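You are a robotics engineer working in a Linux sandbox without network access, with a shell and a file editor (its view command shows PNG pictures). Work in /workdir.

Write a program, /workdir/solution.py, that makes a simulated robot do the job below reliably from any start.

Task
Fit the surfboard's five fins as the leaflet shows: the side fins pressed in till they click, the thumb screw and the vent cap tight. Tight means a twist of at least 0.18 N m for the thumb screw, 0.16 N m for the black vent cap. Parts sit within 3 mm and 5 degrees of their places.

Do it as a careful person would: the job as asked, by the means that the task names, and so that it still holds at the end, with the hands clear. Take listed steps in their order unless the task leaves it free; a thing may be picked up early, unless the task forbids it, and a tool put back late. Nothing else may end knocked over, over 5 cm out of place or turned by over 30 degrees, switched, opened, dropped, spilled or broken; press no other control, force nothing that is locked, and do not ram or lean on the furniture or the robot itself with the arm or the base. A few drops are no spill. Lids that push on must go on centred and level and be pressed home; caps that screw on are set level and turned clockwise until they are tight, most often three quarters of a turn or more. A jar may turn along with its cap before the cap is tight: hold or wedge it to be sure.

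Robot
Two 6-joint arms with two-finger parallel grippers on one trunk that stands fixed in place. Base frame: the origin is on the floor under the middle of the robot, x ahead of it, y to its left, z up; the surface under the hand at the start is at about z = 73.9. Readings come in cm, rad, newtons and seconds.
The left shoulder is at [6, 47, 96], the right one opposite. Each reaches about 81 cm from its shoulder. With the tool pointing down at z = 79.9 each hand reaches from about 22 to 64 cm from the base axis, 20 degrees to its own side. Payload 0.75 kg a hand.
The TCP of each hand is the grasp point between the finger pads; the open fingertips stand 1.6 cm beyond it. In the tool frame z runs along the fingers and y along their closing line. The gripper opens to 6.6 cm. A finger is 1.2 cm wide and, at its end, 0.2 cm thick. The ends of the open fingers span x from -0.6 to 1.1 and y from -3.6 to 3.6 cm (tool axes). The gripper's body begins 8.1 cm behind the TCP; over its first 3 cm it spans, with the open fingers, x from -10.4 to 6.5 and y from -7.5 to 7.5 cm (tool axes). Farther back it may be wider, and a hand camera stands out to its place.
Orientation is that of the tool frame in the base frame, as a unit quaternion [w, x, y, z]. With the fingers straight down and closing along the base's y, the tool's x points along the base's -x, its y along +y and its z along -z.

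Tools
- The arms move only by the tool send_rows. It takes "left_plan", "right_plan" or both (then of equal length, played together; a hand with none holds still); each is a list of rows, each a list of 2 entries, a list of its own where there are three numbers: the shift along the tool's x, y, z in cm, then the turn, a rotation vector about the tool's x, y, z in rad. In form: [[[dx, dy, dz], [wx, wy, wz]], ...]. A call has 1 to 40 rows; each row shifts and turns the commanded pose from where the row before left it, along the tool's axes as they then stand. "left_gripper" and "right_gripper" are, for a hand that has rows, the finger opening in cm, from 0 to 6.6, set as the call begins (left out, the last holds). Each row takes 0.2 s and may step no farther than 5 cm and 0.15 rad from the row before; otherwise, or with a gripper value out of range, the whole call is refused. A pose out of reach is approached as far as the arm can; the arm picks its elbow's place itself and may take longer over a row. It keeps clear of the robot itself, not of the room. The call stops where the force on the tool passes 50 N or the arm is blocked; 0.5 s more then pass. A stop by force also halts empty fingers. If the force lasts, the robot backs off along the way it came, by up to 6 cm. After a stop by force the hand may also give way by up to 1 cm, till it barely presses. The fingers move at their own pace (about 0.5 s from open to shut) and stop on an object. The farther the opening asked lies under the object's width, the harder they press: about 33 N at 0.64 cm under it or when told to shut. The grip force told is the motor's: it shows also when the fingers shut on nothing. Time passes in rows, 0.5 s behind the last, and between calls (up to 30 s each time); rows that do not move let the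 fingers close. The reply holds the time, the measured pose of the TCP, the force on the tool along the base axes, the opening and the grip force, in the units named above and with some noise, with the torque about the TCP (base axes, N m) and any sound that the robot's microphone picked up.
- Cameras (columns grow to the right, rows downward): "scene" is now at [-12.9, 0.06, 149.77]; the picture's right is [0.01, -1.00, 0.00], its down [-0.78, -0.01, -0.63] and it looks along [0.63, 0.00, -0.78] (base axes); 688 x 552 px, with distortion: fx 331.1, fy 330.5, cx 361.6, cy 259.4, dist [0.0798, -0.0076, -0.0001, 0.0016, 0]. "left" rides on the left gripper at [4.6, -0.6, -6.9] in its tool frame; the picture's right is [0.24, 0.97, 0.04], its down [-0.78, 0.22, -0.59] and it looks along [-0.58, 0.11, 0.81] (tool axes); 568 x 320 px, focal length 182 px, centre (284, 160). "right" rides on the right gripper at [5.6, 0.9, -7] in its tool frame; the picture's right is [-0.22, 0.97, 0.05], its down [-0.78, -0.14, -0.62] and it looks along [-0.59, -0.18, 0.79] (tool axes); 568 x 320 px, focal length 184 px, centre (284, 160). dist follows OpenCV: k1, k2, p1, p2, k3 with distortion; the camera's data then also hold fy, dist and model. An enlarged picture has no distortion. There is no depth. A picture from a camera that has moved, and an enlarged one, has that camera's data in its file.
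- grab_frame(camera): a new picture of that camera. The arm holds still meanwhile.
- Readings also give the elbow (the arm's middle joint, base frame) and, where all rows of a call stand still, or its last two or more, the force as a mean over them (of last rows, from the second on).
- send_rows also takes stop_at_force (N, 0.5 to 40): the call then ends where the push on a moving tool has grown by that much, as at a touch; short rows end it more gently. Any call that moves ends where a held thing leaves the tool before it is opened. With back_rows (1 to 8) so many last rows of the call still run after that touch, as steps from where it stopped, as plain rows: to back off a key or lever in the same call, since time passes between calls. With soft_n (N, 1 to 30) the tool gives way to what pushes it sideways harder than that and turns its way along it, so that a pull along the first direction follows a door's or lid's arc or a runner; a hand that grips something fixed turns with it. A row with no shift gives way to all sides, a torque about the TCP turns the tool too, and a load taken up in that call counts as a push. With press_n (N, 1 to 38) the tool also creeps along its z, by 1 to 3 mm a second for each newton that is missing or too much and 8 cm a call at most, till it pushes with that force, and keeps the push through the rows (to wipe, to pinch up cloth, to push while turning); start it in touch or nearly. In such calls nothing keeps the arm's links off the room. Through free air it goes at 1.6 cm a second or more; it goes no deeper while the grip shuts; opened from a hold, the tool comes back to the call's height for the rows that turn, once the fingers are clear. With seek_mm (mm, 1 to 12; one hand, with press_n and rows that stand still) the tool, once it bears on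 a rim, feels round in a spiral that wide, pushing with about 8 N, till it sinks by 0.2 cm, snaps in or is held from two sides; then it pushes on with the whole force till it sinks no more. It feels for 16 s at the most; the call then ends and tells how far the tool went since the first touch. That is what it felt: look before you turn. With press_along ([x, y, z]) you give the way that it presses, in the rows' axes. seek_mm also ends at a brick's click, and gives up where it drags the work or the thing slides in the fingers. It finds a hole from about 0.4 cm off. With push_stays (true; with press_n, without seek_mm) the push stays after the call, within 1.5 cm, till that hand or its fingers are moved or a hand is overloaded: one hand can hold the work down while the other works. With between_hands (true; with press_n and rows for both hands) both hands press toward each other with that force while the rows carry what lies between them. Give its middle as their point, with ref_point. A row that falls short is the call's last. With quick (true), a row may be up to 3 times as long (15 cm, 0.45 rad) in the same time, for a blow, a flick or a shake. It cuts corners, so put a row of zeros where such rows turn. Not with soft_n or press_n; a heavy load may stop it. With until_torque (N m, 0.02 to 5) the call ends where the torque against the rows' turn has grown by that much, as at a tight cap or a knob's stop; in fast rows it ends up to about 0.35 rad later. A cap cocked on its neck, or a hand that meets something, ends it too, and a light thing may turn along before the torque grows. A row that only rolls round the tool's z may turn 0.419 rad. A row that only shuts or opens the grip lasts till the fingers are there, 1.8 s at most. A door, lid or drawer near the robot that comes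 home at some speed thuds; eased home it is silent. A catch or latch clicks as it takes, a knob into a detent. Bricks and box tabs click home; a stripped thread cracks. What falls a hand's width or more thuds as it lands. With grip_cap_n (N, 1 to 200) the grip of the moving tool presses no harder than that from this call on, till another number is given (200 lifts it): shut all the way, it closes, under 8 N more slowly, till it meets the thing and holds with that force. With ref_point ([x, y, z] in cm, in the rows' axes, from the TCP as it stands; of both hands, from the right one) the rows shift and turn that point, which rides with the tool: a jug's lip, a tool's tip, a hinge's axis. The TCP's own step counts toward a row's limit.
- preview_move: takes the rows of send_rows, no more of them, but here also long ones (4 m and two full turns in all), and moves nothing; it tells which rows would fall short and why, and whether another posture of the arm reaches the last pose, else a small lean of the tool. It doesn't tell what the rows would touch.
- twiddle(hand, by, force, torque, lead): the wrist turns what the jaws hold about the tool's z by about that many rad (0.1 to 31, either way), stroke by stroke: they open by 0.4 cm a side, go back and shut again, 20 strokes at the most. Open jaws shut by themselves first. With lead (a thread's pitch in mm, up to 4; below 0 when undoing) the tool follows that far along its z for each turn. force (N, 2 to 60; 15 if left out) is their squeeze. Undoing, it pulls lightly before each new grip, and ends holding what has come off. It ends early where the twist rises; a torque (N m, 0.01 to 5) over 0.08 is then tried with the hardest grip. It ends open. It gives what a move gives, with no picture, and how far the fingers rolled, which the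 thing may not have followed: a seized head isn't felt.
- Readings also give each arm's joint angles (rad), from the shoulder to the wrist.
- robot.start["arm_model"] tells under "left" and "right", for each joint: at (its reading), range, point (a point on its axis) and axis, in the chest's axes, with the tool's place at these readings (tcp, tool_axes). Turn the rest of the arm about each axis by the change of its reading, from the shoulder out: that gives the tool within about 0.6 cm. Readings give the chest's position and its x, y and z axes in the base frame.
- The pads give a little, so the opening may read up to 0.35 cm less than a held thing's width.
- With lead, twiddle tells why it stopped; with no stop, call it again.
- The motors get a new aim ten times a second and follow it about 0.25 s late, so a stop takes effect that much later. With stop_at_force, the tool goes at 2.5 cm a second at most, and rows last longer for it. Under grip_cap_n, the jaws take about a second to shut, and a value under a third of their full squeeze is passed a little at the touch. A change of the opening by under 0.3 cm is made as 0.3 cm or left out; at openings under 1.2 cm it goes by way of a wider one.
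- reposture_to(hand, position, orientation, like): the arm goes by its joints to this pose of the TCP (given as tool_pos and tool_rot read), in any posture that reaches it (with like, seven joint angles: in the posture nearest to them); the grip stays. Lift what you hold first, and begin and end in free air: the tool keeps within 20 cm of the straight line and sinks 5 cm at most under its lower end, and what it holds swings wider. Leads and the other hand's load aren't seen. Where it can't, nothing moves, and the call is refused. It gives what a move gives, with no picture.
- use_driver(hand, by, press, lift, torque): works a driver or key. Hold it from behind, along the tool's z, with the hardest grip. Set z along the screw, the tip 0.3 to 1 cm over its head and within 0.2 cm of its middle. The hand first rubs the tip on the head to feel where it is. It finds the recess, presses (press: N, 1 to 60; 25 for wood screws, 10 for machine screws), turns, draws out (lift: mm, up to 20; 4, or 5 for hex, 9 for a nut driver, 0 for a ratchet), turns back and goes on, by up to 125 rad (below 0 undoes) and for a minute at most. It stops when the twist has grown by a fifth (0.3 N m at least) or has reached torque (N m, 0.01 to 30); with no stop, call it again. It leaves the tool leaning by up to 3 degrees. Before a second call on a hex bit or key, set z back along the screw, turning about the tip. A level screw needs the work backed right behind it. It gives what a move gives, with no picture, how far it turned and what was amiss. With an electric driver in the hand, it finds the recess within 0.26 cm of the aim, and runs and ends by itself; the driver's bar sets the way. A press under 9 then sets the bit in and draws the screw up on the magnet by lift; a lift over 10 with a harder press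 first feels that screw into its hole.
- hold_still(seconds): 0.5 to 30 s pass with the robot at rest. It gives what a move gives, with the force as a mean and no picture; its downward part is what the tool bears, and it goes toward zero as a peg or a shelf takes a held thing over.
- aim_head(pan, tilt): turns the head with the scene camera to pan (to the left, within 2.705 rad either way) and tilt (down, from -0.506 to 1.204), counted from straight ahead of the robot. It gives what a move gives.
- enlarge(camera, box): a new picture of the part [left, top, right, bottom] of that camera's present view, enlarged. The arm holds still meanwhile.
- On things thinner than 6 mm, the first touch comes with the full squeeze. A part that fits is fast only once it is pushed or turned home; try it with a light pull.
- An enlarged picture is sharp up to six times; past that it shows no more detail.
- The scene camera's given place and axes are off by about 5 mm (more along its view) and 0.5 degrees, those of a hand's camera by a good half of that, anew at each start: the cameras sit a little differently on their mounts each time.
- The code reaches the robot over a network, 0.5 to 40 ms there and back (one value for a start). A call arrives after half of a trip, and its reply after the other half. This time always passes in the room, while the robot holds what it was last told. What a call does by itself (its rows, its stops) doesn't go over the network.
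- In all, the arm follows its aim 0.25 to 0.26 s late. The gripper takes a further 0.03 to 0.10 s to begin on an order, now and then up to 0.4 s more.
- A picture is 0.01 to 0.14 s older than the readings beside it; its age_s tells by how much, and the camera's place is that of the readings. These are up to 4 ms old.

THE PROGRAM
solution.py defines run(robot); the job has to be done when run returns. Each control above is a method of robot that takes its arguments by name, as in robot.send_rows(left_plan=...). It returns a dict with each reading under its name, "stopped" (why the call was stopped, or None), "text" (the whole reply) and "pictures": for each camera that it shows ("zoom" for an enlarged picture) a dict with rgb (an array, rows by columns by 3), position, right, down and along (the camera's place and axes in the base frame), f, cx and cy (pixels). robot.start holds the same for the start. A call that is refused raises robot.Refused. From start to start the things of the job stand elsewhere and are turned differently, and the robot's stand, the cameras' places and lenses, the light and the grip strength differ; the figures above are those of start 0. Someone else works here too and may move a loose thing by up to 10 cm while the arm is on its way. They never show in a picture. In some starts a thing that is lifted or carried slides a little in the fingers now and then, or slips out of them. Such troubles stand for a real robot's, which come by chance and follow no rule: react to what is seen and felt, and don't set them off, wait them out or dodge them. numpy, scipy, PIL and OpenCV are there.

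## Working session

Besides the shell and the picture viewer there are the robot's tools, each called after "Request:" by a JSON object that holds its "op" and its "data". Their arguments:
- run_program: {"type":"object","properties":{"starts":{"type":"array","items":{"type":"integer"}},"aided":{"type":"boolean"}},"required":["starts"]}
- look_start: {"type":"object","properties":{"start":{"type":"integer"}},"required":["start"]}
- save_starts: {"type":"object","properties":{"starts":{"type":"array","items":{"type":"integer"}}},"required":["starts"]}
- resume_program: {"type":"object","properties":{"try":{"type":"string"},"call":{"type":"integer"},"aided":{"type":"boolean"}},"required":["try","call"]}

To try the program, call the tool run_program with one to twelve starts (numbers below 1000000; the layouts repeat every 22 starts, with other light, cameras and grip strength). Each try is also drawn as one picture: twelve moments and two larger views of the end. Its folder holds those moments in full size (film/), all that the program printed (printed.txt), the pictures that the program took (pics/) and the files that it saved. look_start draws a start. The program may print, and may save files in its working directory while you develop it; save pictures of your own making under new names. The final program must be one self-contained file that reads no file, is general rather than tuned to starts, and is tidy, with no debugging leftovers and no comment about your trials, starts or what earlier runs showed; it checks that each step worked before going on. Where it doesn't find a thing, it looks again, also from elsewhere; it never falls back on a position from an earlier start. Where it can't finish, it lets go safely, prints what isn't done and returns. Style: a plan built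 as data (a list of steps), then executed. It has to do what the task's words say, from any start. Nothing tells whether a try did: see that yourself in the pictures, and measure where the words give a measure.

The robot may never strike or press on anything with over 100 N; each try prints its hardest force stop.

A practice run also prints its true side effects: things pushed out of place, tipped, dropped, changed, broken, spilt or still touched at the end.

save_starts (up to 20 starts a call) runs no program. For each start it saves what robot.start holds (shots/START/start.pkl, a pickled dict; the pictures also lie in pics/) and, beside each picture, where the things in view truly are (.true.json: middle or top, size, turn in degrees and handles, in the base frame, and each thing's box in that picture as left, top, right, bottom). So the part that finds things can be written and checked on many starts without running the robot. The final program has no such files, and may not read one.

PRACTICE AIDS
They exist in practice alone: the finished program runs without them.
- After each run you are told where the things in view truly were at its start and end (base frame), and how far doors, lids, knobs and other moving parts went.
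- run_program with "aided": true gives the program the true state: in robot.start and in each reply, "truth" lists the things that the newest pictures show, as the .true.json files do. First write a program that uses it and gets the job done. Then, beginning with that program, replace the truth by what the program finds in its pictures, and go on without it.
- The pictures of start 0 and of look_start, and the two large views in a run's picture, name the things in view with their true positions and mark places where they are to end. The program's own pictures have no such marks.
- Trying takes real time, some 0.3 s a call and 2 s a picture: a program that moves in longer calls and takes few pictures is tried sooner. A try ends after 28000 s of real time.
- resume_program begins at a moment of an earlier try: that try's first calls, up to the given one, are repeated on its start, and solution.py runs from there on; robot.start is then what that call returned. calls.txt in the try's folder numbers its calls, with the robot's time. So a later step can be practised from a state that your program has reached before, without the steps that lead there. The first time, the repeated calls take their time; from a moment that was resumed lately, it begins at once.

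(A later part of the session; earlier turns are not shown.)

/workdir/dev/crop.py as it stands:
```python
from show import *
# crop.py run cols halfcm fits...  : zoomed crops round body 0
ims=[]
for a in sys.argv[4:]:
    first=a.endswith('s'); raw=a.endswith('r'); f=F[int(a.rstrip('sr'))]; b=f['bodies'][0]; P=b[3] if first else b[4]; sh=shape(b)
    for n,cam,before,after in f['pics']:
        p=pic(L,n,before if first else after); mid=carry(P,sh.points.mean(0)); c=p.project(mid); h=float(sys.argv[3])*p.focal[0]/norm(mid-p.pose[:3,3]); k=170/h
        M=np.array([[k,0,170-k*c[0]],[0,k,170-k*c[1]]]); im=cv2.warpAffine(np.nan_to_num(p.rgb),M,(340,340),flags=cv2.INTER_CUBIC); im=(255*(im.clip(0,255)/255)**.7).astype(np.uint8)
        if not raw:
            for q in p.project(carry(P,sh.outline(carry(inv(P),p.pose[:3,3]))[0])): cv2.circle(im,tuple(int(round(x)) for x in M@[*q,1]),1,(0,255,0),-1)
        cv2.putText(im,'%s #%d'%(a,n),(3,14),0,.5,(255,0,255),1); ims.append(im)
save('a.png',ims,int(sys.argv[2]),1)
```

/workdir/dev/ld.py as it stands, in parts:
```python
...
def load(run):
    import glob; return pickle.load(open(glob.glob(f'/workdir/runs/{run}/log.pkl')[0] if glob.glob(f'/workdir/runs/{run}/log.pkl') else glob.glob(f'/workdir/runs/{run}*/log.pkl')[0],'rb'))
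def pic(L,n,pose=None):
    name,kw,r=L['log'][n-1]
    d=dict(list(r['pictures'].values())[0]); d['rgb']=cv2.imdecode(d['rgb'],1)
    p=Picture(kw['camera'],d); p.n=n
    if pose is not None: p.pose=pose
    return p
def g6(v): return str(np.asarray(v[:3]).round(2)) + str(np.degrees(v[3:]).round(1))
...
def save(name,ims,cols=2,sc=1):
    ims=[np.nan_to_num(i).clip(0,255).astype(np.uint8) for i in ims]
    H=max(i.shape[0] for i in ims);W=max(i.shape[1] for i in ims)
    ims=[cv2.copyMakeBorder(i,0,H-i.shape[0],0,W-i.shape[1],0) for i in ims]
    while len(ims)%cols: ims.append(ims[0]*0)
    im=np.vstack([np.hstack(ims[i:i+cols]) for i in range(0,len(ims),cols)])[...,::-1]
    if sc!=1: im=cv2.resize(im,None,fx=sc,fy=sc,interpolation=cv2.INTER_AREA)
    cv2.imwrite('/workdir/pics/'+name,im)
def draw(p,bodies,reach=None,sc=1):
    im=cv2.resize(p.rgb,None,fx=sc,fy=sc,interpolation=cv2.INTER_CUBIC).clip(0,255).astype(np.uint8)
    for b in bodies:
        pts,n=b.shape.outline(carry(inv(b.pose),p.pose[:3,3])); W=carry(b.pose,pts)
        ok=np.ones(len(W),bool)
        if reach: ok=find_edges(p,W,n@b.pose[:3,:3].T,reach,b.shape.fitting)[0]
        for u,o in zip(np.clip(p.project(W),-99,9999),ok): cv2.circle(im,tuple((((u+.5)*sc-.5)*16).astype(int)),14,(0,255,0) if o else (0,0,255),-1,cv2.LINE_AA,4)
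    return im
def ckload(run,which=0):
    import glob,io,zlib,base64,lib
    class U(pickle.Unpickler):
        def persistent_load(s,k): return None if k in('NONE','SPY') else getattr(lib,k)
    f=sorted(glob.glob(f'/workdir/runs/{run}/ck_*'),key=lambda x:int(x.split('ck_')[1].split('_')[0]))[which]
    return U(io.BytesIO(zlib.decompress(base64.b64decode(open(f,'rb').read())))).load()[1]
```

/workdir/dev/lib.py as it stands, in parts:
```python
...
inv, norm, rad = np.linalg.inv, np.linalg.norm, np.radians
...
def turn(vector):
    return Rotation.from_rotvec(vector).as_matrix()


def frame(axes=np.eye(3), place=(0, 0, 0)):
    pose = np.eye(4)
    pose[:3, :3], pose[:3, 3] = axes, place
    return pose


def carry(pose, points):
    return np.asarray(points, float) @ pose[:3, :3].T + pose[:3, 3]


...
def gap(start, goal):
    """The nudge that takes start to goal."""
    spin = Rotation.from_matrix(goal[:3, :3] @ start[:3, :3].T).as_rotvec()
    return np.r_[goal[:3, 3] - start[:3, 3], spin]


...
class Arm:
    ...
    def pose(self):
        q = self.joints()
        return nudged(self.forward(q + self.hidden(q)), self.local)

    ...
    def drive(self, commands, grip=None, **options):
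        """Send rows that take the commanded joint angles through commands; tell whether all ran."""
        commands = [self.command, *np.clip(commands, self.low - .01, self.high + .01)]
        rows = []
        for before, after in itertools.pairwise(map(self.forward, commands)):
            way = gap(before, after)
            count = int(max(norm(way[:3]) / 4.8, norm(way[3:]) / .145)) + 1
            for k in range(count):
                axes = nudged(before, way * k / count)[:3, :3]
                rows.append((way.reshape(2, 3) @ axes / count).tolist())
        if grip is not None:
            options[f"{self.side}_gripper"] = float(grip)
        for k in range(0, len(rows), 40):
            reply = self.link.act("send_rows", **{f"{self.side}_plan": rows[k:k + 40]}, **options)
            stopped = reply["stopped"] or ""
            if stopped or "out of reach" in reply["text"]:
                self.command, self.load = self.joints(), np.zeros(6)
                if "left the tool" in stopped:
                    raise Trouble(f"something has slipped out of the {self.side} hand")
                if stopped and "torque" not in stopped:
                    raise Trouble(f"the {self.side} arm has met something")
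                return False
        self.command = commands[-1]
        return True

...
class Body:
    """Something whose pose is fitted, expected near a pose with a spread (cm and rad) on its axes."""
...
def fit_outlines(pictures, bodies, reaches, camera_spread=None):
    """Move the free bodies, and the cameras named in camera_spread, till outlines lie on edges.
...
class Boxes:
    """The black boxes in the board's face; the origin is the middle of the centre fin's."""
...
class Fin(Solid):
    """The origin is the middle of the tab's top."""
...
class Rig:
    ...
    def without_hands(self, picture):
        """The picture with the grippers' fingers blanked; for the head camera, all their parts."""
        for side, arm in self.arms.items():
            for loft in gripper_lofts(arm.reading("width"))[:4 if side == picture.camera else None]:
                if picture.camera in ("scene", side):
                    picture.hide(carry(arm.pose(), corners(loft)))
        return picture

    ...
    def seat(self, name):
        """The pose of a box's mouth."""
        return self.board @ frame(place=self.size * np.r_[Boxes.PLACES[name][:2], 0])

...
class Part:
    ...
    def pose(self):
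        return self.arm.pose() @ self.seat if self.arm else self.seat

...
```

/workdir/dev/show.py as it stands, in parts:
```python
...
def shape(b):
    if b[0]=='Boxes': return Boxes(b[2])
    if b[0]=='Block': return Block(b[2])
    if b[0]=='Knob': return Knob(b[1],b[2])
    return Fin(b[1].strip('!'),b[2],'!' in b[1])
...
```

```bash
cd /workdir/dev; python crop.py 039_start80 4 3.5 167r 167 208r 209r; cd ..; for f in $(grep -lE "^sink (vent|screw) False 0.[0-4]" runs/03[3-9]_*/out.txt); do echo $f; grep -B4 -A3 -E "^sink (vent|screw) False 0.[0-4]" $f | cut -c1-110; done; sed -n '535,547p' runs/039_start80/calls.txt | wc -l
```

```text
runs/033_start11/out.txt
take #221 screw left [ 0.04 -0.07 0.98][-108.8 0.1 -179.9] 2.26
held #233 screw slid [ 0.04 0.03 -0. ][-0. 0. -0.] local [-0.04 -0.06 -0.01] 7 [0.74 0.52] [0.74 0.52]
#246 f 0 [0.17 0.03 0.04][-0.2 -0.4 0. ] F [0 0 1]
#247 f 0 [ 0.14 -0.01 -0.03][-0.1 -0.4 0. ] F [ 4 -2 7]
sink screw False 0.03
#248 f 0 [-0.1 0. 0.33][-0.2 0.1 0.2] F [ 4 -2 -2]
#253 f 0 [-0.02 0.01] [-0.18 0.17 0.04][0. 0.3 0.3] F [ 0 -1 1]
#254 f 0 [-0.02 0.01] [-0.2 0.15 -0.39][0.1 0.6 0. ] F [-5 2 0]
runs/033_start37/out.txt
take #517 vent left [ 0.31 -0.05 1.29][ 114.6 -0. -179.8] 2.52
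held #527 vent slid [-0.05 0.08 0.01][ 0.1 -0. -0.1] local [ 0.01 -0.02 0.09] 27 [0.61 0.47] [0.64 0.47]
#538 f 0 [-0.07 0.06 -0.13][0.1 0.1 0. ] F [-2 0 2]
#539 f 0 [-0.06 0.06 -0.15][0.1 0.1 0.2] F [-3 0 6]
sink vent False 0.15
#540 f 0 [-0.06 -0.06 0.1 ][ 0.2 0.2 -0.1] F [ 1 -1 -3]
#543 f 0 [-0.02 0.01] [ 0.02 0.01 -0.14][ 0.1 -0.2 -0.1] F [-2 1 1]
#544 f 0 [-0.02 0.01] [ 0.09 0.02 -0.16][-0.2 -0.3 0.1] F [-1 0 4]
runs/033_start38/out.txt
held #205 screw slid [-0.01 -0.03 -0.04][ 0.1 0.1 -0. ] local [-0. 0.02 0.04] 27 [0.63 0.5 ] [0.74 0.5 ]
#210 f 0 [-0.05 0.01 -0.05][-0.1 -0.1 0.1] F [ 1 -1 1]
#211 f 0 [-0.01 0.06 -0.41][0.1 0.1 0.1] F [-4 2 0]
#212 f 0 [ 0.18 -0.04 -0.45][-0.1 -0.4 0.1] F [ 1 0 10]
sink screw False 0.45
#213 f 0 [ 0.06 0.01 -0.28][ 0. -0.2 -0. ] F [ 1 0 -3]
#220 f 0 [-0.02 0.01] [-0.04 -0.01 -0.48][ 0.1 -0.1 0. ] F [ 1 -1 1]
#221 f 0 [-0.02 0.01] [ 0.02 -0.01 -0.59][ 0. -0.1 0. ] F [0 0 1]
runs/039_start80/out.txt
#547 f 0 [ 0.05 -0.13 -0.04][ 0.1 -0.1 0.1] F [1 0 2]
#548 f 0 [ 0.09 -0.15 -0.24][ 0. -0.1 0. ] F [0 0 6]
sink vent True 0.24
#549 f 0 [ 0.13 -0.14 -0.24][ 0.1 -0.2 0. ] F [-1 0 6]
sink vent False 0.24
STEP #551 tighten the vent cap
TROUBLE #553 the vent cap is not to be seen in its hole ['tighten', 'see_set', 'measure']
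TROUBLE #566 the vent cap is not to be seen in its hole ['tighten', 'see_set', 'measure']
runs/039_start81/out.txt
#557 f 0 [ 0.18 0.02 -0.18][-0. -0.3 -0.1] F [0 0 1]
#558 f 2.50 [ 0.2 0.03 -0.46][-0. -0.3 -0. ] F [-2 1 3]
sink vent True 0.46
#559 f 0 [ 0.22 0.03 -0.47][-0.1 -0.3 0.1] F [0 0 6]
sink vent False 0.47
STEP #561 tighten the vent cap
take #574 vent left [ 0.34 -0.02 1.2 ][-26.3 0.4 180. ] 2.50
stroke 5.72 [0.35 0.02 1.06] h 1.22
runs/039_start84/out.txt
take #516 vent left [0.23 0.08 1.29][-55.1 -0. 179.9] 2.81
held #524 vent slid [-0. -0.07 -0.02][ 0. -0. 0.1] local [ 0. -0. -0.01] 41 [0.64 0.33] [0.64 0.36]
#530 f 0 [-0.21 -0.01 -0.07][-0. 0.4 -0.3] F [-1 0 1]
#531 f 0 [-0.16 -0.01 -0.09][-0. 0.3 -0.3] F [-4 1 10]
sink vent False 0.09
#532 f 0 [-0.13 0.02 0.22][ 0.1 0.1 -0.3] F [ 0 1 -4]
#535 f 0 [-0.02 0.01] [-0.13 0.05 -0.09][-0.1 -0.1 -0.3] F [1 0 2]
#536 f 0 [-0.02 0.01] [ 0.09 0. -0.35][-0.1 -0.1 -0.2] F [-4 0 0]
13
```

View /workdir/pics/a.png

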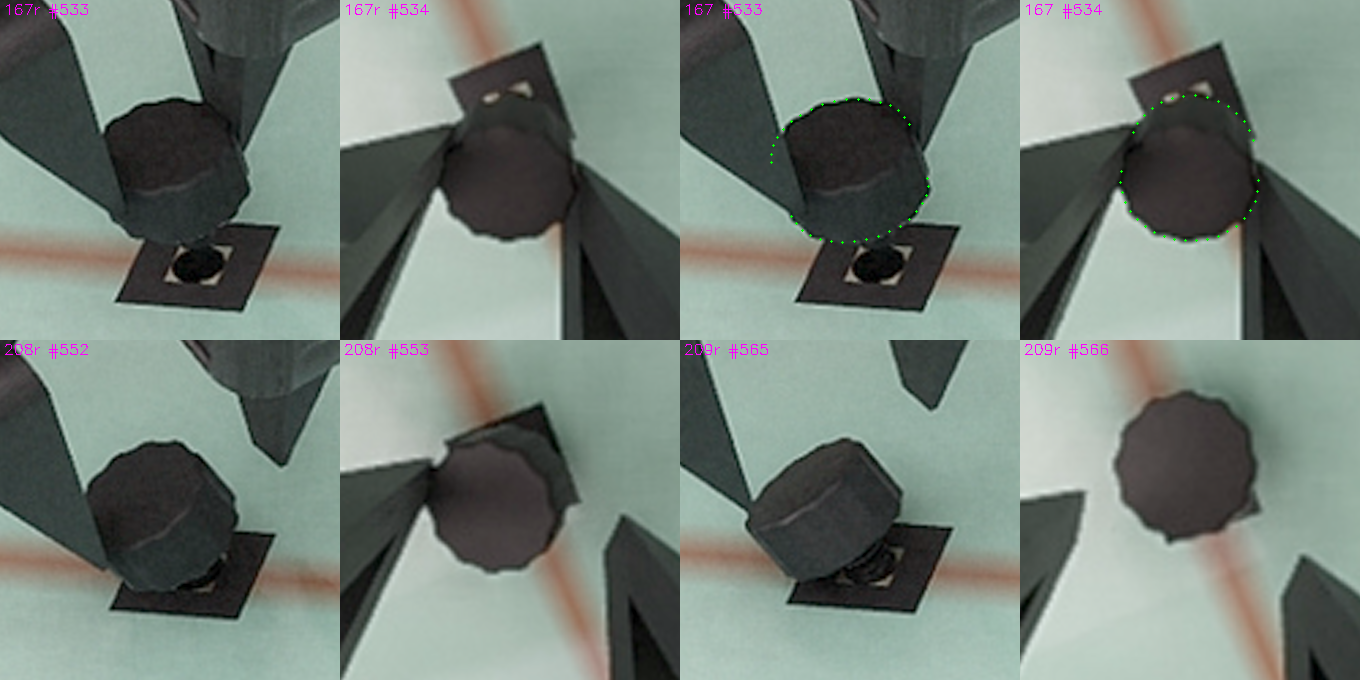

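```bash
cd /workdir; sed -n '/set the far rear/,$p' runs/039_start81/out.txt | cut -c1-150 | head -60
```

```text
STEP #707 set the far rear fin in
take #720 yellow right [-3.15 -0.12 7.01][179.8 54.9 179.8] 0.55
drawn 0.00
held #727 yellow slid [ 0.01 -0.15 0.03][-0. -4.3 0.1] local [ 0.05 -0.03 0.07] 1 [0.83 0.77] [0.83 0.77]
held #734 yellow slid [-0.04 -0.1 0.05][-0.2 -0.5 0.1] local [0.08 0.03 0.04] 1 [0.71 0.83] [0.71 0.83]
take #736 yellow left [-2.73 0.03 3.11][ -0.2 -45.3 -179.9] 0.55
held #743 yellow slid [-0.31 -0.01 0.39][-0.1 -1. -0.3] local None 1 [0.86] [0.86]
held #752 yellow slid [-0.08 -0.01 0.06][-0. -0. -0.2] local None 1 [0.89] [0.89]
#762 f 0 [ 0.04 -0.01 -0.08][ 0.1 -0.1 0.1] F [2 0 0]
#763 f 0 [-0.03 0.01 -0.33][-0. 0.2 0.3] F [2 1 4]
#764 f 0 [-0.02 0.03 -0.34][-0. 0.2 0.3] F [-5 0 3]
#765 f 2.50 [ 0.14 0.02 -0.36][-0. -0.3 -0. ] F [-4 0 4]
#766 f 5.00 [ 0.03 0.02 -0.34][-0.1 -0.5 -0. ] F [1 0 2]
sink yellow False 0.34
#767 f 0 [ 0. 0.06 -0.04][0.3 0.2 0.2] F [-9 2 0]
#774 f 0 [-0.02 0.02] [ 0.06 0.03 -0.36][-0.2 -0.1 0.1] F [3 1 7]
sink yellow False 0.36
#775 f 0 [-0.02 0.02] [-0.01 0.1 -0.34][0.2 0.2 0.4] F [ 1 0 -2]
#778 f 0 [ 0. -0.06] [ 0.02 -0.04 -0.38][-0.1 -0.4 -0.2] F [-9 2 2]
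#779 f 2.50 [ 0. -0.06] [ 0.04 -0.1 -0.37][-0.3 -0.1 0.2] F [1 1 8]
sink yellow False 0.37
#780 f 0 [ 0. -0.06] [-0.05 -0.03 -0.37][0.2 0.3 0.1] F [2 2 3]
#783 f 0 [0.05 0.07] [ 0.17 0.07 -0.38][-0.4 -0.2 0.2] F [-5 1 5]
sink yellow False 0.38
#784 f 0 [0.05 0.07] [-0. 0.1 -0.29][ 0.1 0.1 -0.1] F [ 5 -2 -2]
#788 f 0 [-0.11 -0.02] [-0.09 0. -0.37][-0.4 0.2 0.5] F [-4 2 6]
sink yellow False 0.37
#789 f 0 [-0.11 -0.02] [-0.18 0.05 -0.25][ 0.1 0.3 -0. ] F [-9 1 0]
#796 f 0 [ 0.12 -0.08] [ 0.16 -0.1 -0.36][-0.1 0.3 0.1] F [ 5 -1 2]
#797 f 2.50 [ 0.12 -0.08] [ 0.04 -0.18 -0.35][-0.1 -0. 0. ] F [ 8 -2 3]
#798 f 5.00 [ 0.12 -0.08] [ 0.1 -0.14 -0.42][-0.1 0. 0.1] F [-7 1 8]
sink yellow False 0.42
#799 f 0 [ 0.12 -0.08] [ 0.05 -0.01 -0.36][0.2 0.4 0.1] F [-8 1 0]
#804 f 0 [-0.04 0.17] [ 0.03 0.24 -0.39][-0.1 -0. 0.2] F [-8 1 2]
#805 f 2.50 [-0.04 0.17] [ 0.02 0.18 -0.37][-0.6 0.1 0.5] F [-2 1 10]
sink yellow False 0.37
#806 f 0 [-0.04 0.17] [-0.1 0.23 -0.36][-0. 0.6 0.3] F [4 0 3]
#808 f 0 [-0.09 -0.18] [-0.01 -0.23 -0.39][-0. -0. 0.2] F [-8 2 2]
#809 f 2.50 [-0.09 -0.18] [-0.12 -0.17 -0.37][-0.1 0. 0.2] F [-2 -1 -1]
#810 f 5.00 [-0.09 -0.18] [-0.06 -0.08 -0.41][-0.1 0.2 0.1] F [-7 2 8]
sink yellow False 0.41
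#811 f 0 [-0.09 -0.18] [-0.12 -0.09 -0.36][0.1 0.4 0.5] F [ 7 -2 0]
held #817 yellow slid [-0.13 -0.02 -0.02][-0.2 -0.5 -0.4] local None 1 [0.89] [0.89]
#832 f 0 [ 0.11 -0.09 -0.21][-0.1 -0.3 0.4] F [3 0 0]
#833 f 0 [ 0.11 -0.06 -0.25][-0. -0.2 0.3] F [-8 0 -1]
#834 f 2.50 [ 0.06 0.08 -0.6 ][ 0.2 -0.1 0.1] F [-9 2 1]
sink yellow True 0.60
#835 f 0 [ 0.14 0.06 -0.57][-0.1 0.2 0.7] F [-2 1 3]
#836 f 2.50 [ 0.14 0.06 -0.58][-0.3 0.2 0.8] F [-7 2 5]
#837 f 5.00 [ 0.17 0.06 -0.59][-0.3 0.2 0.7] F [-2 1 9]
sink yellow False 0.59
held #838 yellow slid [ 0.08 -0.01 -0.14][-0. -0.1 -0.2] local None 1 [0.77] [0.77]
held #844 yellow slid [-0.13 -0.02 0.07][-0.1 -0.1 -0.4] local None 1 [0.89] [0.89]
#854 f 0 [ 0.06 -0.02 0.17][ 0. -0. 0.1] F [-4 1 1]
#855 f 0 [ 0.2 -0.08 0.48][-0.1 -0.6 -0.1] F [ 8 -1 -2]
#856 f 2.50 [-0.09 0.01 -0.27][0.1 0.2 0.1] F [ 4 0 -3]
#857 f 2.50 [-0. -0.01 -0.45][ 0.1 -0.1 0. ] F [-6 1 3]
sink yellow True 0.45
#858 f 0 [ 0.22 -0.04 -0.39][-0.1 -0.7 -0.2] F [-8 1 0]
#859 f 2.50 [ 0.14 -0.06 -0.4 ][-0.2 -0.6 0. ] F [5 0 0]
```

```bash
cd /workdir; sed -n '/#859 f/,$p' runs/039_start81/out.txt | cut -c1-130 | head -16; cd dev; python show.py 039_start81 740-885 | cut -c1-100 | head -24
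```

```text
#859 f 2.50 [ 0.14 -0.06 -0.4 ][-0.2 -0.6 0. ] F [5 0 0]
#860 f 5.00 [ 0.11 0.05 -0.49][ 0. -0.2 0.1] F [-8 2 8]
#861 f 5.00 [ 0.17 -0.01 -0.46][-0.2 -0.1 0.4] F [0 1 9]
sink yellow False 0.46
held #862 yellow slid [-0.08 -0.01 -0.04][-0. -0.1 -0.2] local None 3 [0.74] [0.75]
in far rear tilt 4.00
#865 f 5 [ 0.19 0.11 -0.43][ 0.2 -0.5 0.1] F [-6 1 6]
STEP #875 press the far rear fin till it clicks
final far rear False False
TROUBLE #878 the yellow fin is not home ['press_home']
final far rear False False
TROUBLE #894 the yellow fin lies out of reach ['press_home', 'insert', 'pick', 'grasp_fallen']
final far rear False False
TROUBLE #910 the yellow fin lies out of reach ['press_home', 'insert', 'pick', 'grasp_fallen']
final far rear False False
TROUBLE #926 the yellow fin lies out of reach ['press_home', 'insert', 'pick', 'grasp_fallen']
272 #743 ['s'] [('yellow', {'s': 0.86}), ('Boxes', {'s': 0.32})]
273 #745 ['s', 'l'] [('yellow', {'s': 0.86, 'l': 0.22}), ('Boxes', {'s': 0.32, 'l': 0.07})]
274 #752 ['s'] [('yellow', {'s': 0.89}), ('Boxes', {'s': 0.33})]
275 #754 ['s', 'l'] [('yellow', {'s': 0.89, 'l': 0.24}), ('Boxes', {'s': 0.33, 'l': 0.07})]
276 #817 ['s'] [('yellow', {'s': 0.89}), ('Boxes', {'s': 0.32})]
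277 #819 ['s', 'l'] [('yellow', {'s': 0.9, 'l': 0.21}), ('Boxes', {'s': 0.31, 'l': 0.04})]
278 #838 ['s'] [('yellow', {'s': 0.77}), ('Boxes', {'s': 0.27})]
279 #840 ['s', 'l'] [('yellow', {'s': 0.78, 'l': 0.24}), ('Boxes', {'s': 0.27, 'l': 0.06})]
280 #844 ['s'] [('yellow', {'s': 0.89}), ('Boxes', {'s': 0.32})]
281 #846 ['s', 'l'] [('yellow', {'s': 0.9, 'l': 0.22}), ('Boxes', {'s': 0.31, 'l': 0.07})]
282 #862 ['s'] [('yellow', {'s': 0.74}), ('Boxes', {'s': 0.27})]
283 #862 ['s'] [('yellow', {'s': 0.74}), ('Boxes', {'s': 0.27})]
284 #862 ['s'] [('yellow', {'s': 0.75}), ('Boxes', {'s': 0.27})]
285 #864 ['s', 'l'] [('yellow', {'s': 0.76, 'l': 0.24}), ('Boxes', {'s': 0.26, 'l': 0.06})]
286 #878 ['s'] [('yellow!', {'s': 0.08}), ('Boxes', {'s': 0.34})]
287 #878 ['s'] [('yellow!', {'s': 0.03}), ('Boxes', {'s': 0.34})]
288 #878 ['s'] [('yellow!', {'s': 0.06}), ('Boxes', {'s': 0.34})]
```

```bash
cd /workdir/dev; sed -i 's/k=170\/h/S=int(__import__("os").environ.get("S",170)); k=S\/h/; s/170-k/S-k/g; s/(340,340)/(2*S,2*S)/' crop.py; S=260 python crop.py 039_start81 3 7 274r 275 284r 285
```

```text
(no output)
```

View /workdir/pics/a.png

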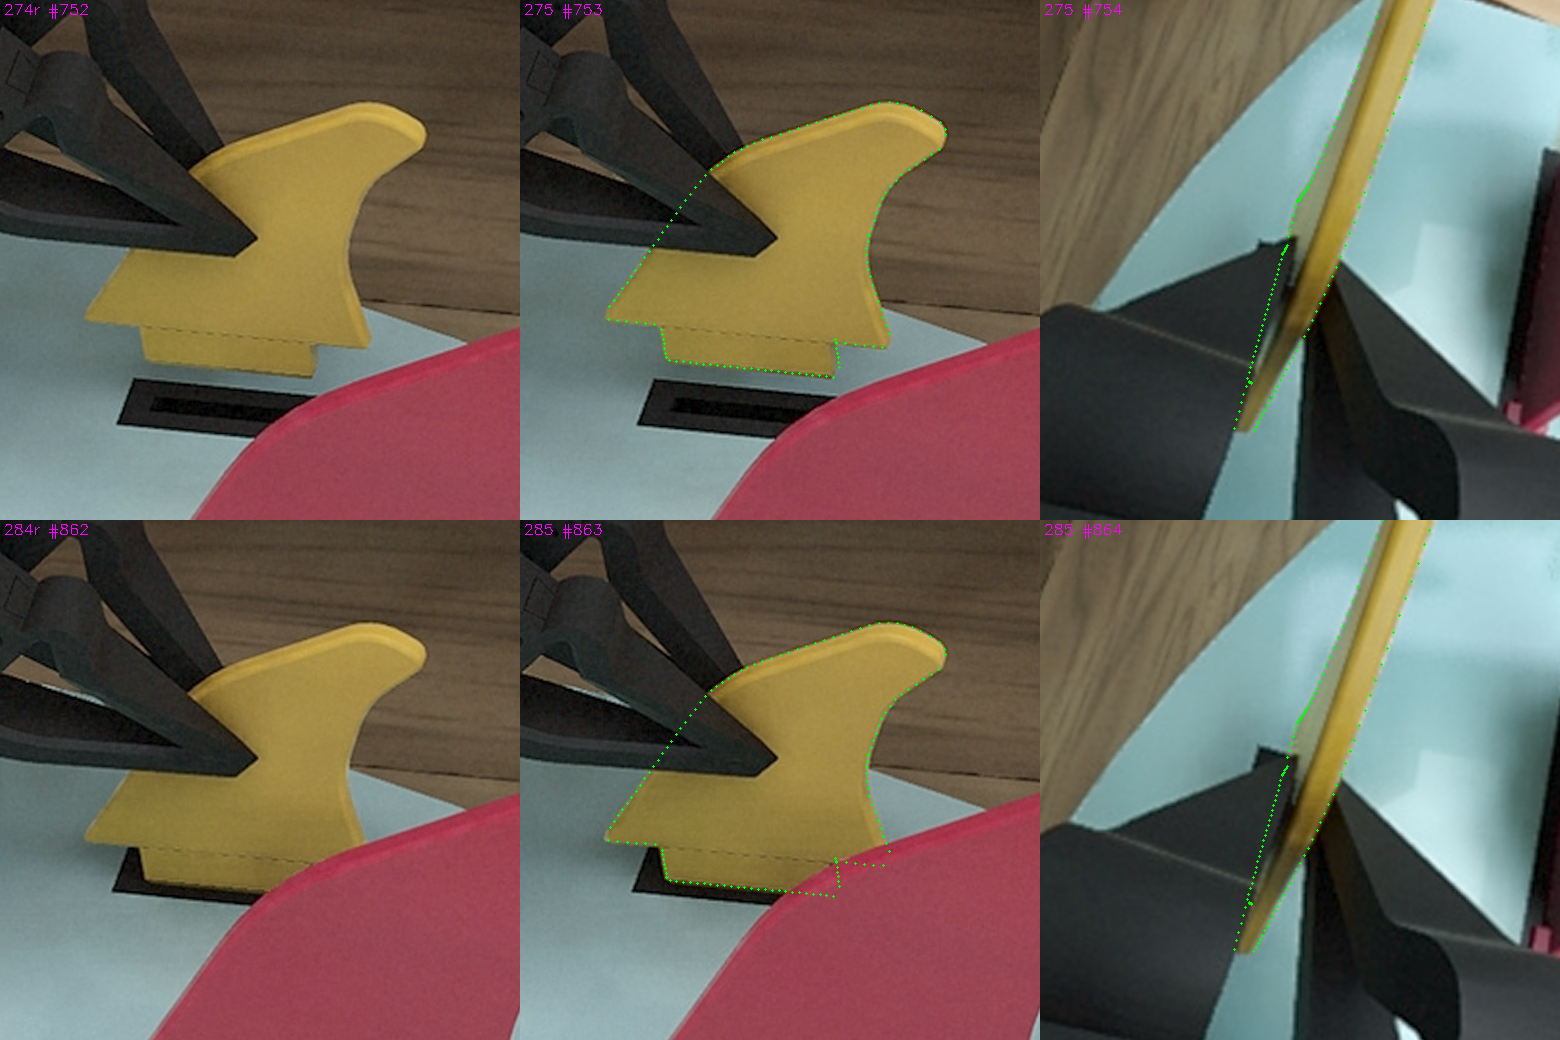

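```bash
cd /workdir/dev; cat > q4.py <<'E'
import glob,re,sys
for d in sorted(sum((glob.glob('/workdir/runs/%s_start*'%a) for a in sys.argv[1:]),[])):
    o=d.split('/')[-1].replace('_start','_')
    for s in open(d+'/out.txt').read().split('STEP')[1:]:
        if 'fin in' not in s.split('\n')[0]: continue
        v=re.findall(r'^sink \w+ (\w+) (\S+)',s,re.M); t=re.findall(r'tilt (\S+)',s)
        o+=' | '+' '.join(('+' if a=='True' else '')+str(round(100*float(b))) for a,b in v[:9])+('..%d'%len(v) if len(v)>9 else '')+(' t%.0f'%float(t[0]) if t and float(t[0])>0 else '')
    print(o)
E
python q4.py 037 039; cat t11.py | head -50
```

```text
037_68 | +48 146 | +56 129 | +48 117 | +66 126 | +47 127
037_69 | +93 163 | -4 +64 108 t4 | +64 124 | +49 50 t12 | +60 140
037_70 | +59 162 | +49 145 | +70 132 | +50 111 t5 | +72 127
037_71 | +65 146 | +68 118 | +57 110 | +72 123 | +46 120
037_72 | +102 169 | +68 137 | +58 131 | +100 145 t2 | 27 22 21 15 13 10 5 7 -66..97
037_73 | +73 153 | +45 125 | +50 123 | +56 139 t2 | +53 122
037_74 | +57 166 | +50 133 | +63 123 | +62 70 t8 | +74 130
037_75 | +61 155 | +63 137 | +49 134 | +60 137 | +49 121
037_76 | +51 163 | +107 133 | +47 128 | +46 75 t9 | +62 131
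037_77 | +66 155 | +68 101 t2 | +52 128 | +63 70 t6 | +75 110
037_78 | +70 159 | +67 137 | +46 129 | +84 135 | +52 131
037_79 | +51 144 | +62 126 | +72 109 | +87 123 | +62 111
039_72 | +50 165
039_80 | +73 157
039_81 | 0 -1 +66 155 | 34 36 37 38 37 42 37 41 +60..12 t4
039_82 | +52 155 | +53 108 | -7 -8 8 -5 +72 114 | 18 32 45 +51 51 11 +51 130 | +63 123
039_83 | 
039_84 | +57 170 | +66 141 | +51 143 | +62 142 | +46 145
039_85 | +74 158 | +81 116 | +47 117 | +52 117 t1 | +69 124
039_86 | +59 148 | +58 123 t1 | +75 122 | +49 58 t8 | 0 -2 -1 +50 124
039_87 | +50 153 | +75 129 | +65 113 | +61 79 t6 | +63 109
039_88 | +46 154
039_89 | +50 151
039_90 | +54 152 | +54 119 | -10 +47 110 | +76 119 | +60 118
from ld import *
import glob,sys
def square(S):
    n=S[:3,1]*np.sign(S[1,1]); return frame(turn(np.cross(n,Y))@S[:3,:3],S[:3,3]*(1,0,1))
for run in sys.argv[1:]:
    L=load(run); r=ckload(run)[0]; a=r.left; by={}; rows=[]
    for f in L['fits']:
        b=f['bodies'][0]
        if b[0]=='Fin' and '!' not in b[1] and f['pics'][-1][1]=='left' and L['log'][f['n']-3][2].get('left_width',9)<1: by.setdefault(f['n'],f)
    for n,f in list(by.items())[:17]:
        r.link.state=L['log'][n-3][2]; a.local=np.zeros(6); H=a.pose(); b=f['bodies'][0]; shape=Fin(b[1],b[2]); boxes=Body(Boxes(r.size),r.board)
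        S=square(a.eye@inv(f['pics'][-1][2])@b[3]); s=pic(L,n-1,r.head)
        B=Body(shape,H@S,(.5,.02,.5,.005,.1,.005)); fit_outlines([s],[B,boxes],(1.8,1.2,.8,.5,.3,.15)); row=[]
        for reaches in ((.25,.15,.15),(.15,.15,.15)):
            p=r.without_hands(pic(L,n,H@a.eye)); C=Body(shape,B.pose,(.2,.1,.2,.008,.03,.008)); fit_outlines([s,p],[C,boxes],reaches,{'left':(.15,.004)})
            S=a.eye@inv(p.pose)@C.pose; row+=[100*S[1,3],10*C.seen['left'],10*C.seen['scene']]
        rows.append(row)
    R=np.round(rows).astype(int).T; print(run[-2:],R[0],R[3],R[1],R[2].min(),R[5].min())
```

```bash
cd /workdir/dev; python - <<'E'
from ld import *
for run,lo,hi in (('039_start81',740,870),):
    L=load(run)
    for i,f in enumerate(L['fits']):
        if lo<=f['n']<=hi and len(f['pics'])>1: b=f['bodies'][0]; print(i,f['n'],'fin',g6(gap(b[3],b[4])),'cam',g6(gap(*f['pics'][1][2:])))
f=L['fits'][275]; n,c,b4,af=f['pics'][1]; b=f['bodies']
save('a.png',[draw(pic(L,n,af),[Body(Fin('yellow',b[0][2]),b[0][4]),Body(Boxes(b[1][2]),b[1][4])],.2,2.5)],1)
E
head -8 ../runs/039_start81/out.txt | cut -c1-220
```

```text
273 745 fin [-0.05 -0.01  0.05][0.1 0.  0.1] cam [ 0.07 -0.02 -0.04][0.  0.  0.1]
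275 754 fin [-0.05 -0.01  0.07][ 0.1  0.  -0. ] cam [ 0.06  0.01 -0.05][0.  0.  0.1]
277 819 fin [-0.12 -0.03 -0.15][0.  0.3 0. ] cam [ 0.05  0.03 -0.06][0. 0. 0.]
279 840 fin [-0.06 -0.01  0.05][ 0.  0. -0.] cam [0.03 0.04 0.05][0.  0.1 0.1]
281 846 fin [-0.07 -0.01  0.06][ 0.1  0.3 -0. ] cam [ 0.08  0.01 -0.03][0. 0. 0.]
285 864 fin [-0.08 -0.01  0.06][ 0.   0.  -0.1] cam [0.02 0.06 0.01][0.  0.1 0.1]
STEP #0 find the board
STEP #5 calibrate the left arm
STEP #28 calibrate the right arm
size 96.51 board [54.12 17.91 83.13][-92.4 0. 0. ] bench 74.25 head [-2.18 0.63 0.26 -1.31 -1.3 -1.28]
left off [-0.65 0.06 -0.26 0.88 3.57 -1.41] flex [-0. 0. -0.01 -0.25 -0.18 0. ] eye [ 0.36 -0.2 -0.05][ 0.1 -0.1 0. ]
right off [-0.49 -0.46 0.46 2.13 1.17 0.6 ] flex [ 0. -0.01 0.06 0.08 -0.04 0. ] eye [ 0.2 -0.06 -0.25][-0. 0. 0.]
res s0.7 l1.5 l1.6 l1.6 l0.8 l0.8 l0.7 l1.5 l0.8 l0.9 r3.0 r0.9 r2.1 r1.3 r1.4 r1.5 r1.2
STEP #50 set the red centre fin in
```

View /workdir/pics/a.png

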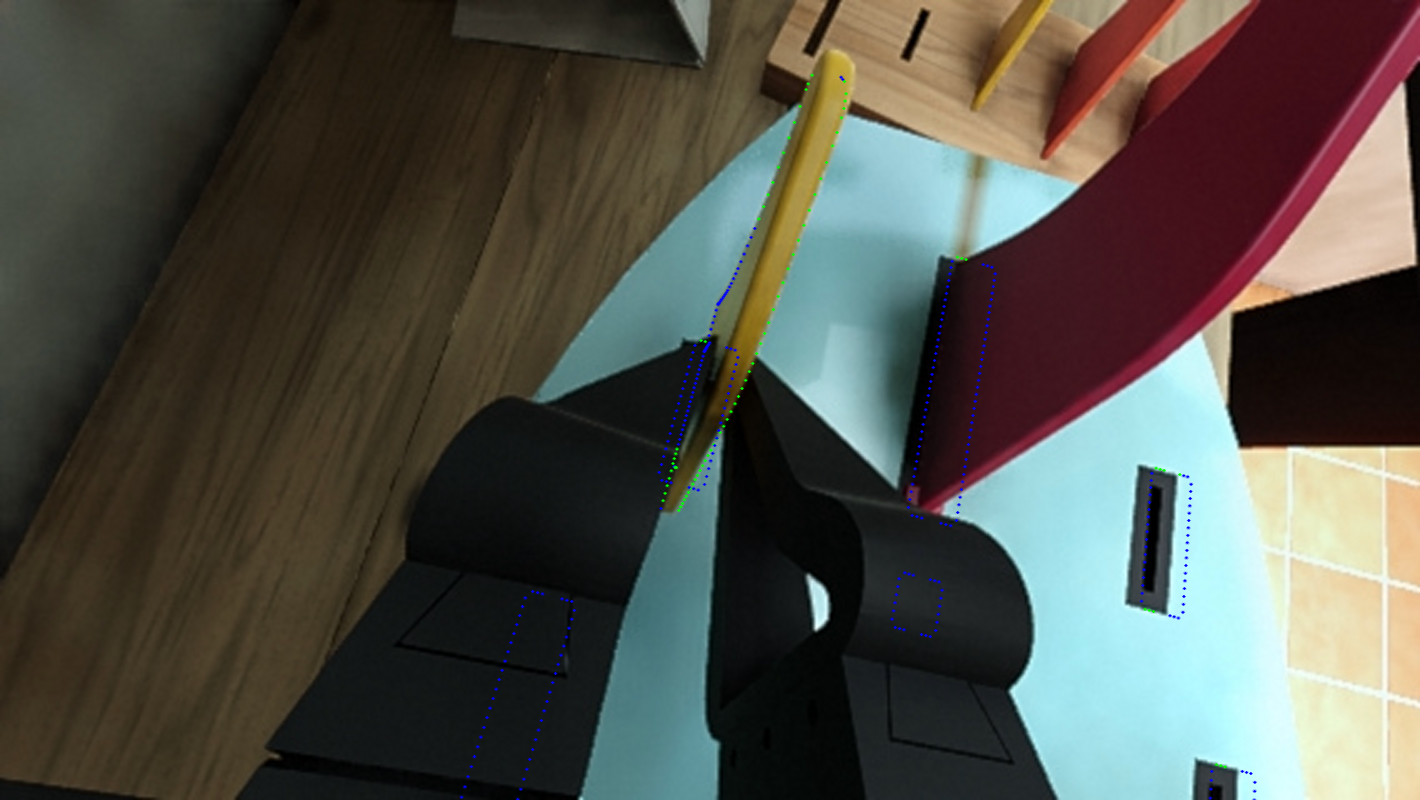

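```bash
cd /workdir/dev; cat > u0.py <<'E'
# collect in-slot views
from ld import *
import glob,re
out=[]
for d in sorted(sum((glob.glob('/workdir/runs/%s_start*'%a) for a in ('036','037','039')),[])):
    run=d.split('/')[-1]; L=load(run); r=ckload(run)[0]; fitted=[]
    for s in open(d+'/out.txt').read().split('STEP')[1:]:
        m=re.match(r' #\d+ set the (.*) fin in',s)
        if not m: continue
        box=m.group(1).replace('red ',''); v=re.findall(r'^sink (\w+) \w+ (\S+)\nheld #(\d+)',s,re.M)
        if v and (float(v[-1][1])>.65 or run=='039_start81'):
            n=int(v[-1][2]); f=[f for f in L['fits'] if f['n']>=n and f['pics'][-1][1]=='left'][0]; n=f['n']; b=f['bodies'][0]
            st=[x[2] for x in L['log'][:n] if x[0]=='send_rows'][-1]; st={k:v for k,v in st.items() if k!='pictures'}
            out.append(dict(run=run,box=box,r=r,state=st,L={'log':L['log'][n-2:n]},name=b[1],S=r.left.eye@inv(f['pics'][-1][2])@b[3],fitted=list(fitted),d=float(v[-1][1])))
        if v: fitted.append((box,v[-1][0]))
pickle.dump(out,open('inslot.pkl','wb')); print(len(out))
E
cat > u1.py <<'E'
from ld import *
D=pickle.load(open('inslot.pkl','rb'))
def square(S):
    n=S[:3,1]*np.sign(S[1,1]); return frame(turn(np.cross(n,Y))@S[:3,:3],S[:3,3]*(1,0,1))
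BIG=(1.8,1.2,.8,.5,.3,.15)
def run(e,loc,marks,joint,old=False):
    r=e['r']; a=r.left; r.link.state=e['state']; a.local=np.zeros(6); H=a.pose(); shape=Fin(e['name'],r.size); boxes=Body(Boxes(r.size),r.board)
    fixed=[boxes]+[Body(Fin(n,r.size,True),r.seat(b)) for b,n in e['fitted'] if marks]
    s=pic(e['L'],1,r.head); p=r.without_hands(pic(e['L'],2,H@a.eye)); c=np.zeros(6)
    if old:
        B=Body(shape,H@e['S'],(.5,.1,.5,.015,.1,.015)); fit_outlines([s,p],[B,boxes],BIG,{'left':(.15,.004)})
    else:
        if loc: fit_outlines([p],fixed,(1.5,1,.6,.3,.15),{'left':loc}); c=gap(H,p.pose@inv(a.eye)); H=p.pose@inv(a.eye)
        B=Body(shape,H@square(e['S']),(.5,.02,.5,.005,.1,.005)); fit_outlines([s],[B],BIG)
        if joint: B=Body(shape,B.pose,(.2,.1,.2,.008,.03,.008)); fit_outlines([s,p],[B,*fixed],(.2,.15,.15),{'left':(.15,.004)})
    return carry(inv(r.seat(e['box']))@B.pose,-.6*shape.depth*Z)[1],norm(c[:3]),np.degrees(norm(c[3:]))
import sys
for v in eval(sys.argv[1]):
    R=np.array([run(e,*v) for e in D]); ok=np.array([e['d']>.65 for e in D]); B=np.array([e['box'] for e in D])
    print(v,'rms %.3f'%np.sqrt((R[ok,0]**2).mean()),*['%.2f±%.2f'%(R[ok&(B==b),0].mean(),R[ok&(B==b),0].std()) for b in ('centre','far rear','near rear','far front','near front')],'worst',np.sort(abs(R[ok,0]))[-4:].round(2),'81:',R[~ok].round(2),'corr',np.percentile(R[:,1:],[50,95,100],axis=0).T.round(2).tolist())
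E
python u0.py; export OMP_NUM_THREADS=1; python u1.py "[(0,0,0,1),(0,0,1),((.15,.004),0,0),((.25,.01),0,0)]" > o0.txt & python u1.py "[((.25,.01),0,1),((.25,.01),1,0),((.25,.01),1,1)]" > o1.txt; wait; cat o0.txt o1.txt
```

```text
143
(0, 0, 0, 1) rms 0.094 0.00±0.07 0.01±0.08 0.01±0.02 0.03±0.09 0.06±0.15 worst [0.34 0.35 0.51 0.54] 81: [[-0.2  0.   0. ]] corr [[0.0, 0.0, 0.0], [0.0, 0.0, 0.0]]
(0, 0, 1) rms 0.054 0.02±0.03 0.04±0.05 0.02±0.02 0.05±0.07 0.03±0.02 worst [0.14 0.14 0.17 0.29] 81: [[-0.02  0.    0.  ]] corr [[0.0, 0.0, 0.0], [0.0, 0.0, 0.0]]
((0.15, 0.004), 0, 0) rms 0.077 0.07±0.04 0.06±0.05 0.03±0.03 0.08±0.08 0.05±0.03 worst [0.17 0.2  0.25 0.29] 81: [[-0.24  0.26  0.16]] corr [[0.08, 0.15, 0.26], [0.08, 0.17, 0.39]]
((0.25, 0.01), 0, 0) rms 0.077 0.07±0.04 0.06±0.05 0.03±0.03 0.08±0.07 0.05±0.03 worst [0.16 0.2  0.21 0.26] 81: [[-0.27  0.29  0.22]] corr [[0.09, 0.16, 0.29], [0.14, 0.26, 0.48]]
((0.25, 0.01), 0, 1) rms 0.050 0.02±0.03 0.05±0.04 0.01±0.02 0.05±0.06 0.03±0.02 worst [0.13 0.14 0.17 0.17] 81: [[-0.31  0.29  0.22]] corr [[0.09, 0.16, 0.29], [0.14, 0.26, 0.48]]
((0.25, 0.01), 1, 0) rms 0.067 0.07±0.04 0.02±0.05 0.02±0.04 0.07±0.06 0.05±0.03 worst [0.15 0.16 0.16 0.2 ] 81: [[-0.26  0.25  0.41]] corr [[0.09, 0.19, 0.26], [0.18, 0.44, 0.52]]
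((0.25, 0.01), 1, 1) rms 0.037 0.02±0.03 0.01±0.04 0.00±0.03 0.02±0.04 0.02±0.03 worst [0.1  0.1  0.1  0.14] 81: [[-0.28  0.25  0.41]] corr [[0.09, 0.19, 0.26], [0.18, 0.44, 0.52]]
```

```bash
cd /workdir; sed -n '/set the red/,$p' runs/039_start83/out.txt | cut -c1-200 | head; sed -n '/put the screw/,$p' runs/039_start72/out.txt | cut -c1-200 | head -8; cd dev; python - <<'E'
from ld import *
for run in ('039_start83','039_start72'):
    L=load(run); k=[i for i,x in enumerate(L['log']) if x[2].get('stopped') and 'left the' in x[2]['stopped']][0]
    for i in range(k-3,k+22):
        n,kw,r=L['log'][i]
        if 'left_plan' in kw: continue
        print(i+1,n[:5],kw.get('camera') or (len(kw['right_plan']),kw.get('right_gripper'),r['right_tool_pos'],r['right_width'],r['right_contact_force']),end='\n' if n=='send_rows' else '; ')
E
```

```text
STEP #51 set the red centre fin in
take #64 red right [-5.37 -0.17 10.56][179.3 54.9 179.5] 0.74
drawn 5.00
#68 send_rows ['stopped in row 4 (right hand): the held thing left the tool; the commanded pose is now the measured one']
TROUBLE #68 something has slipped out of the right hand ['insert', 'pick', 'move', 'follow', 'drive']
final centre False False
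TROUBLE #84 the red fin lies out of reach ['insert', 'pick', 'grasp_fallen']
final centre False False
TROUBLE #100 the red fin lies out of reach ['insert', 'pick', 'grasp_fallen']
final centre False False
STEP #629 put the screw holder back
plan 1.72 [-1.05 -0. -0.37][180. 48. 180.] [43.93 5.02 -7.15]
take #653 screw holder right [-0.99 -0.01 0.63][-179.7 -47.9 179.8] 5.22
#654 send_rows ['stopped in row 7 (right hand): the held thing left the tool; the commanded pose is now the measured one']
TROUBLE #654 something has slipped out of the right hand ['return_holder', 'move_holder', 'move', 'follow', 'drive']
TROUBLE #685 the screw holder is not to be seen ['return_holder', 'find_holder']
TROUBLE #716 the screw holder is not to be seen ['return_holder', 'find_holder']
TROUBLE #747 the screw holder is not to be seen ['return_holder', 'find_holder']
65 send_ (8, None, [55.03, -7.9, 88.95], 0.74, [2.0, 1.3, -3.6])
66 send_ (3, None, [55.01, -7.83, 89.65], 0.74, [1.3, 0.1, -3.8])
67 send_ (8, None, [55.08, -12.96, 89.8], 0.74, [7.6, 3.0, -3.7])
68 send_ (9, None, [55.06, -12.93, 95.66], 0.0, [0.9, -0.6, -2.8])
73 send_ (3, None, [55.07, -12.93, 95.68], 0.0, [1.0, 0.8, 0.2])
74 send_ (8, None, [55.52, -17.07, 98.18], 0.0, [0.3, 0.5, -2.3])
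75 send_ (3, None, [55.58, -17.19, 102.33], 0.0, [0.0, -0.3, -3.0])
76 send_ (26, None, [29.82, -41.5, 108.21], 0.0, [2.0, 1.3, 2.4])
78 enlar scene; 79 send_ (12, 6.6, [43.85, -16.22, 104.51], 6.59, [-3.9, -2.6, -0.6])
80 enlar scene; 81 enlar right; 82 enlar scene; 83 grab_ right; 84 send_ (17, None, [30.04, -41.62, 108.14], 6.59, [3.4, 1.0, 2.0])
89 send_ (3, None, [30.02, -41.63, 108.14], 6.59, [0.3, 0.2, 0.0])
651 send_ (1, None, [42.08, 10.92, 86.11], 6.6, [6.5, 6.3, -2.1])
652 send_ (1, None, [42.09, 10.83, 86.32], 6.6, [0.8, -0.2, -1.8])
653 send_ (4, 0.0, [42.16, 10.78, 86.44], 5.22, [0.8, 0.3, 0.5])
654 send_ (7, None, [42.23, 10.68, 89.68], 0.0, [2.7, 2.7, 1.1])
659 send_ (3, None, [42.23, 10.68, 89.68], 0.0, [0.6, 1.1, 1.0])
660 send_ (7, None, [42.18, 7.06, 92.58], 0.0, [6.7, 6.8, -0.4])
661 send_ (6, None, [42.4, 6.7, 101.56], 0.0, [-3.5, -4.4, -2.3])
662 send_ (28, None, [28.52, -41.82, 108.26], 0.0, [4.0, -0.3, 2.3])
663 enlar scene; 664 enlar scene; 665 enlar scene; 666 enlar scene; 667 enlar scene; 668 enlar scene; 669 enlar scene; 670 enlar scene; 671 enlar scene; 672 enlar scene; 673 enlar scene; 674 enlar scene; 675 send_ (12, 6.6, [40.49, -18.28, 104.13], 6.58, [-2.9, -2.7, -1.9])
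```

```bash
cd /workdir/dev; python - <<'E'
from ld import *
A=load('039_start83');B=load('039_start72')
save('a.png',[pic(A,82).rgb,pic(A,83).rgb,pic(B,664).rgb,pic(B,663).rgb],2)
E
```

```text
(no output)
```

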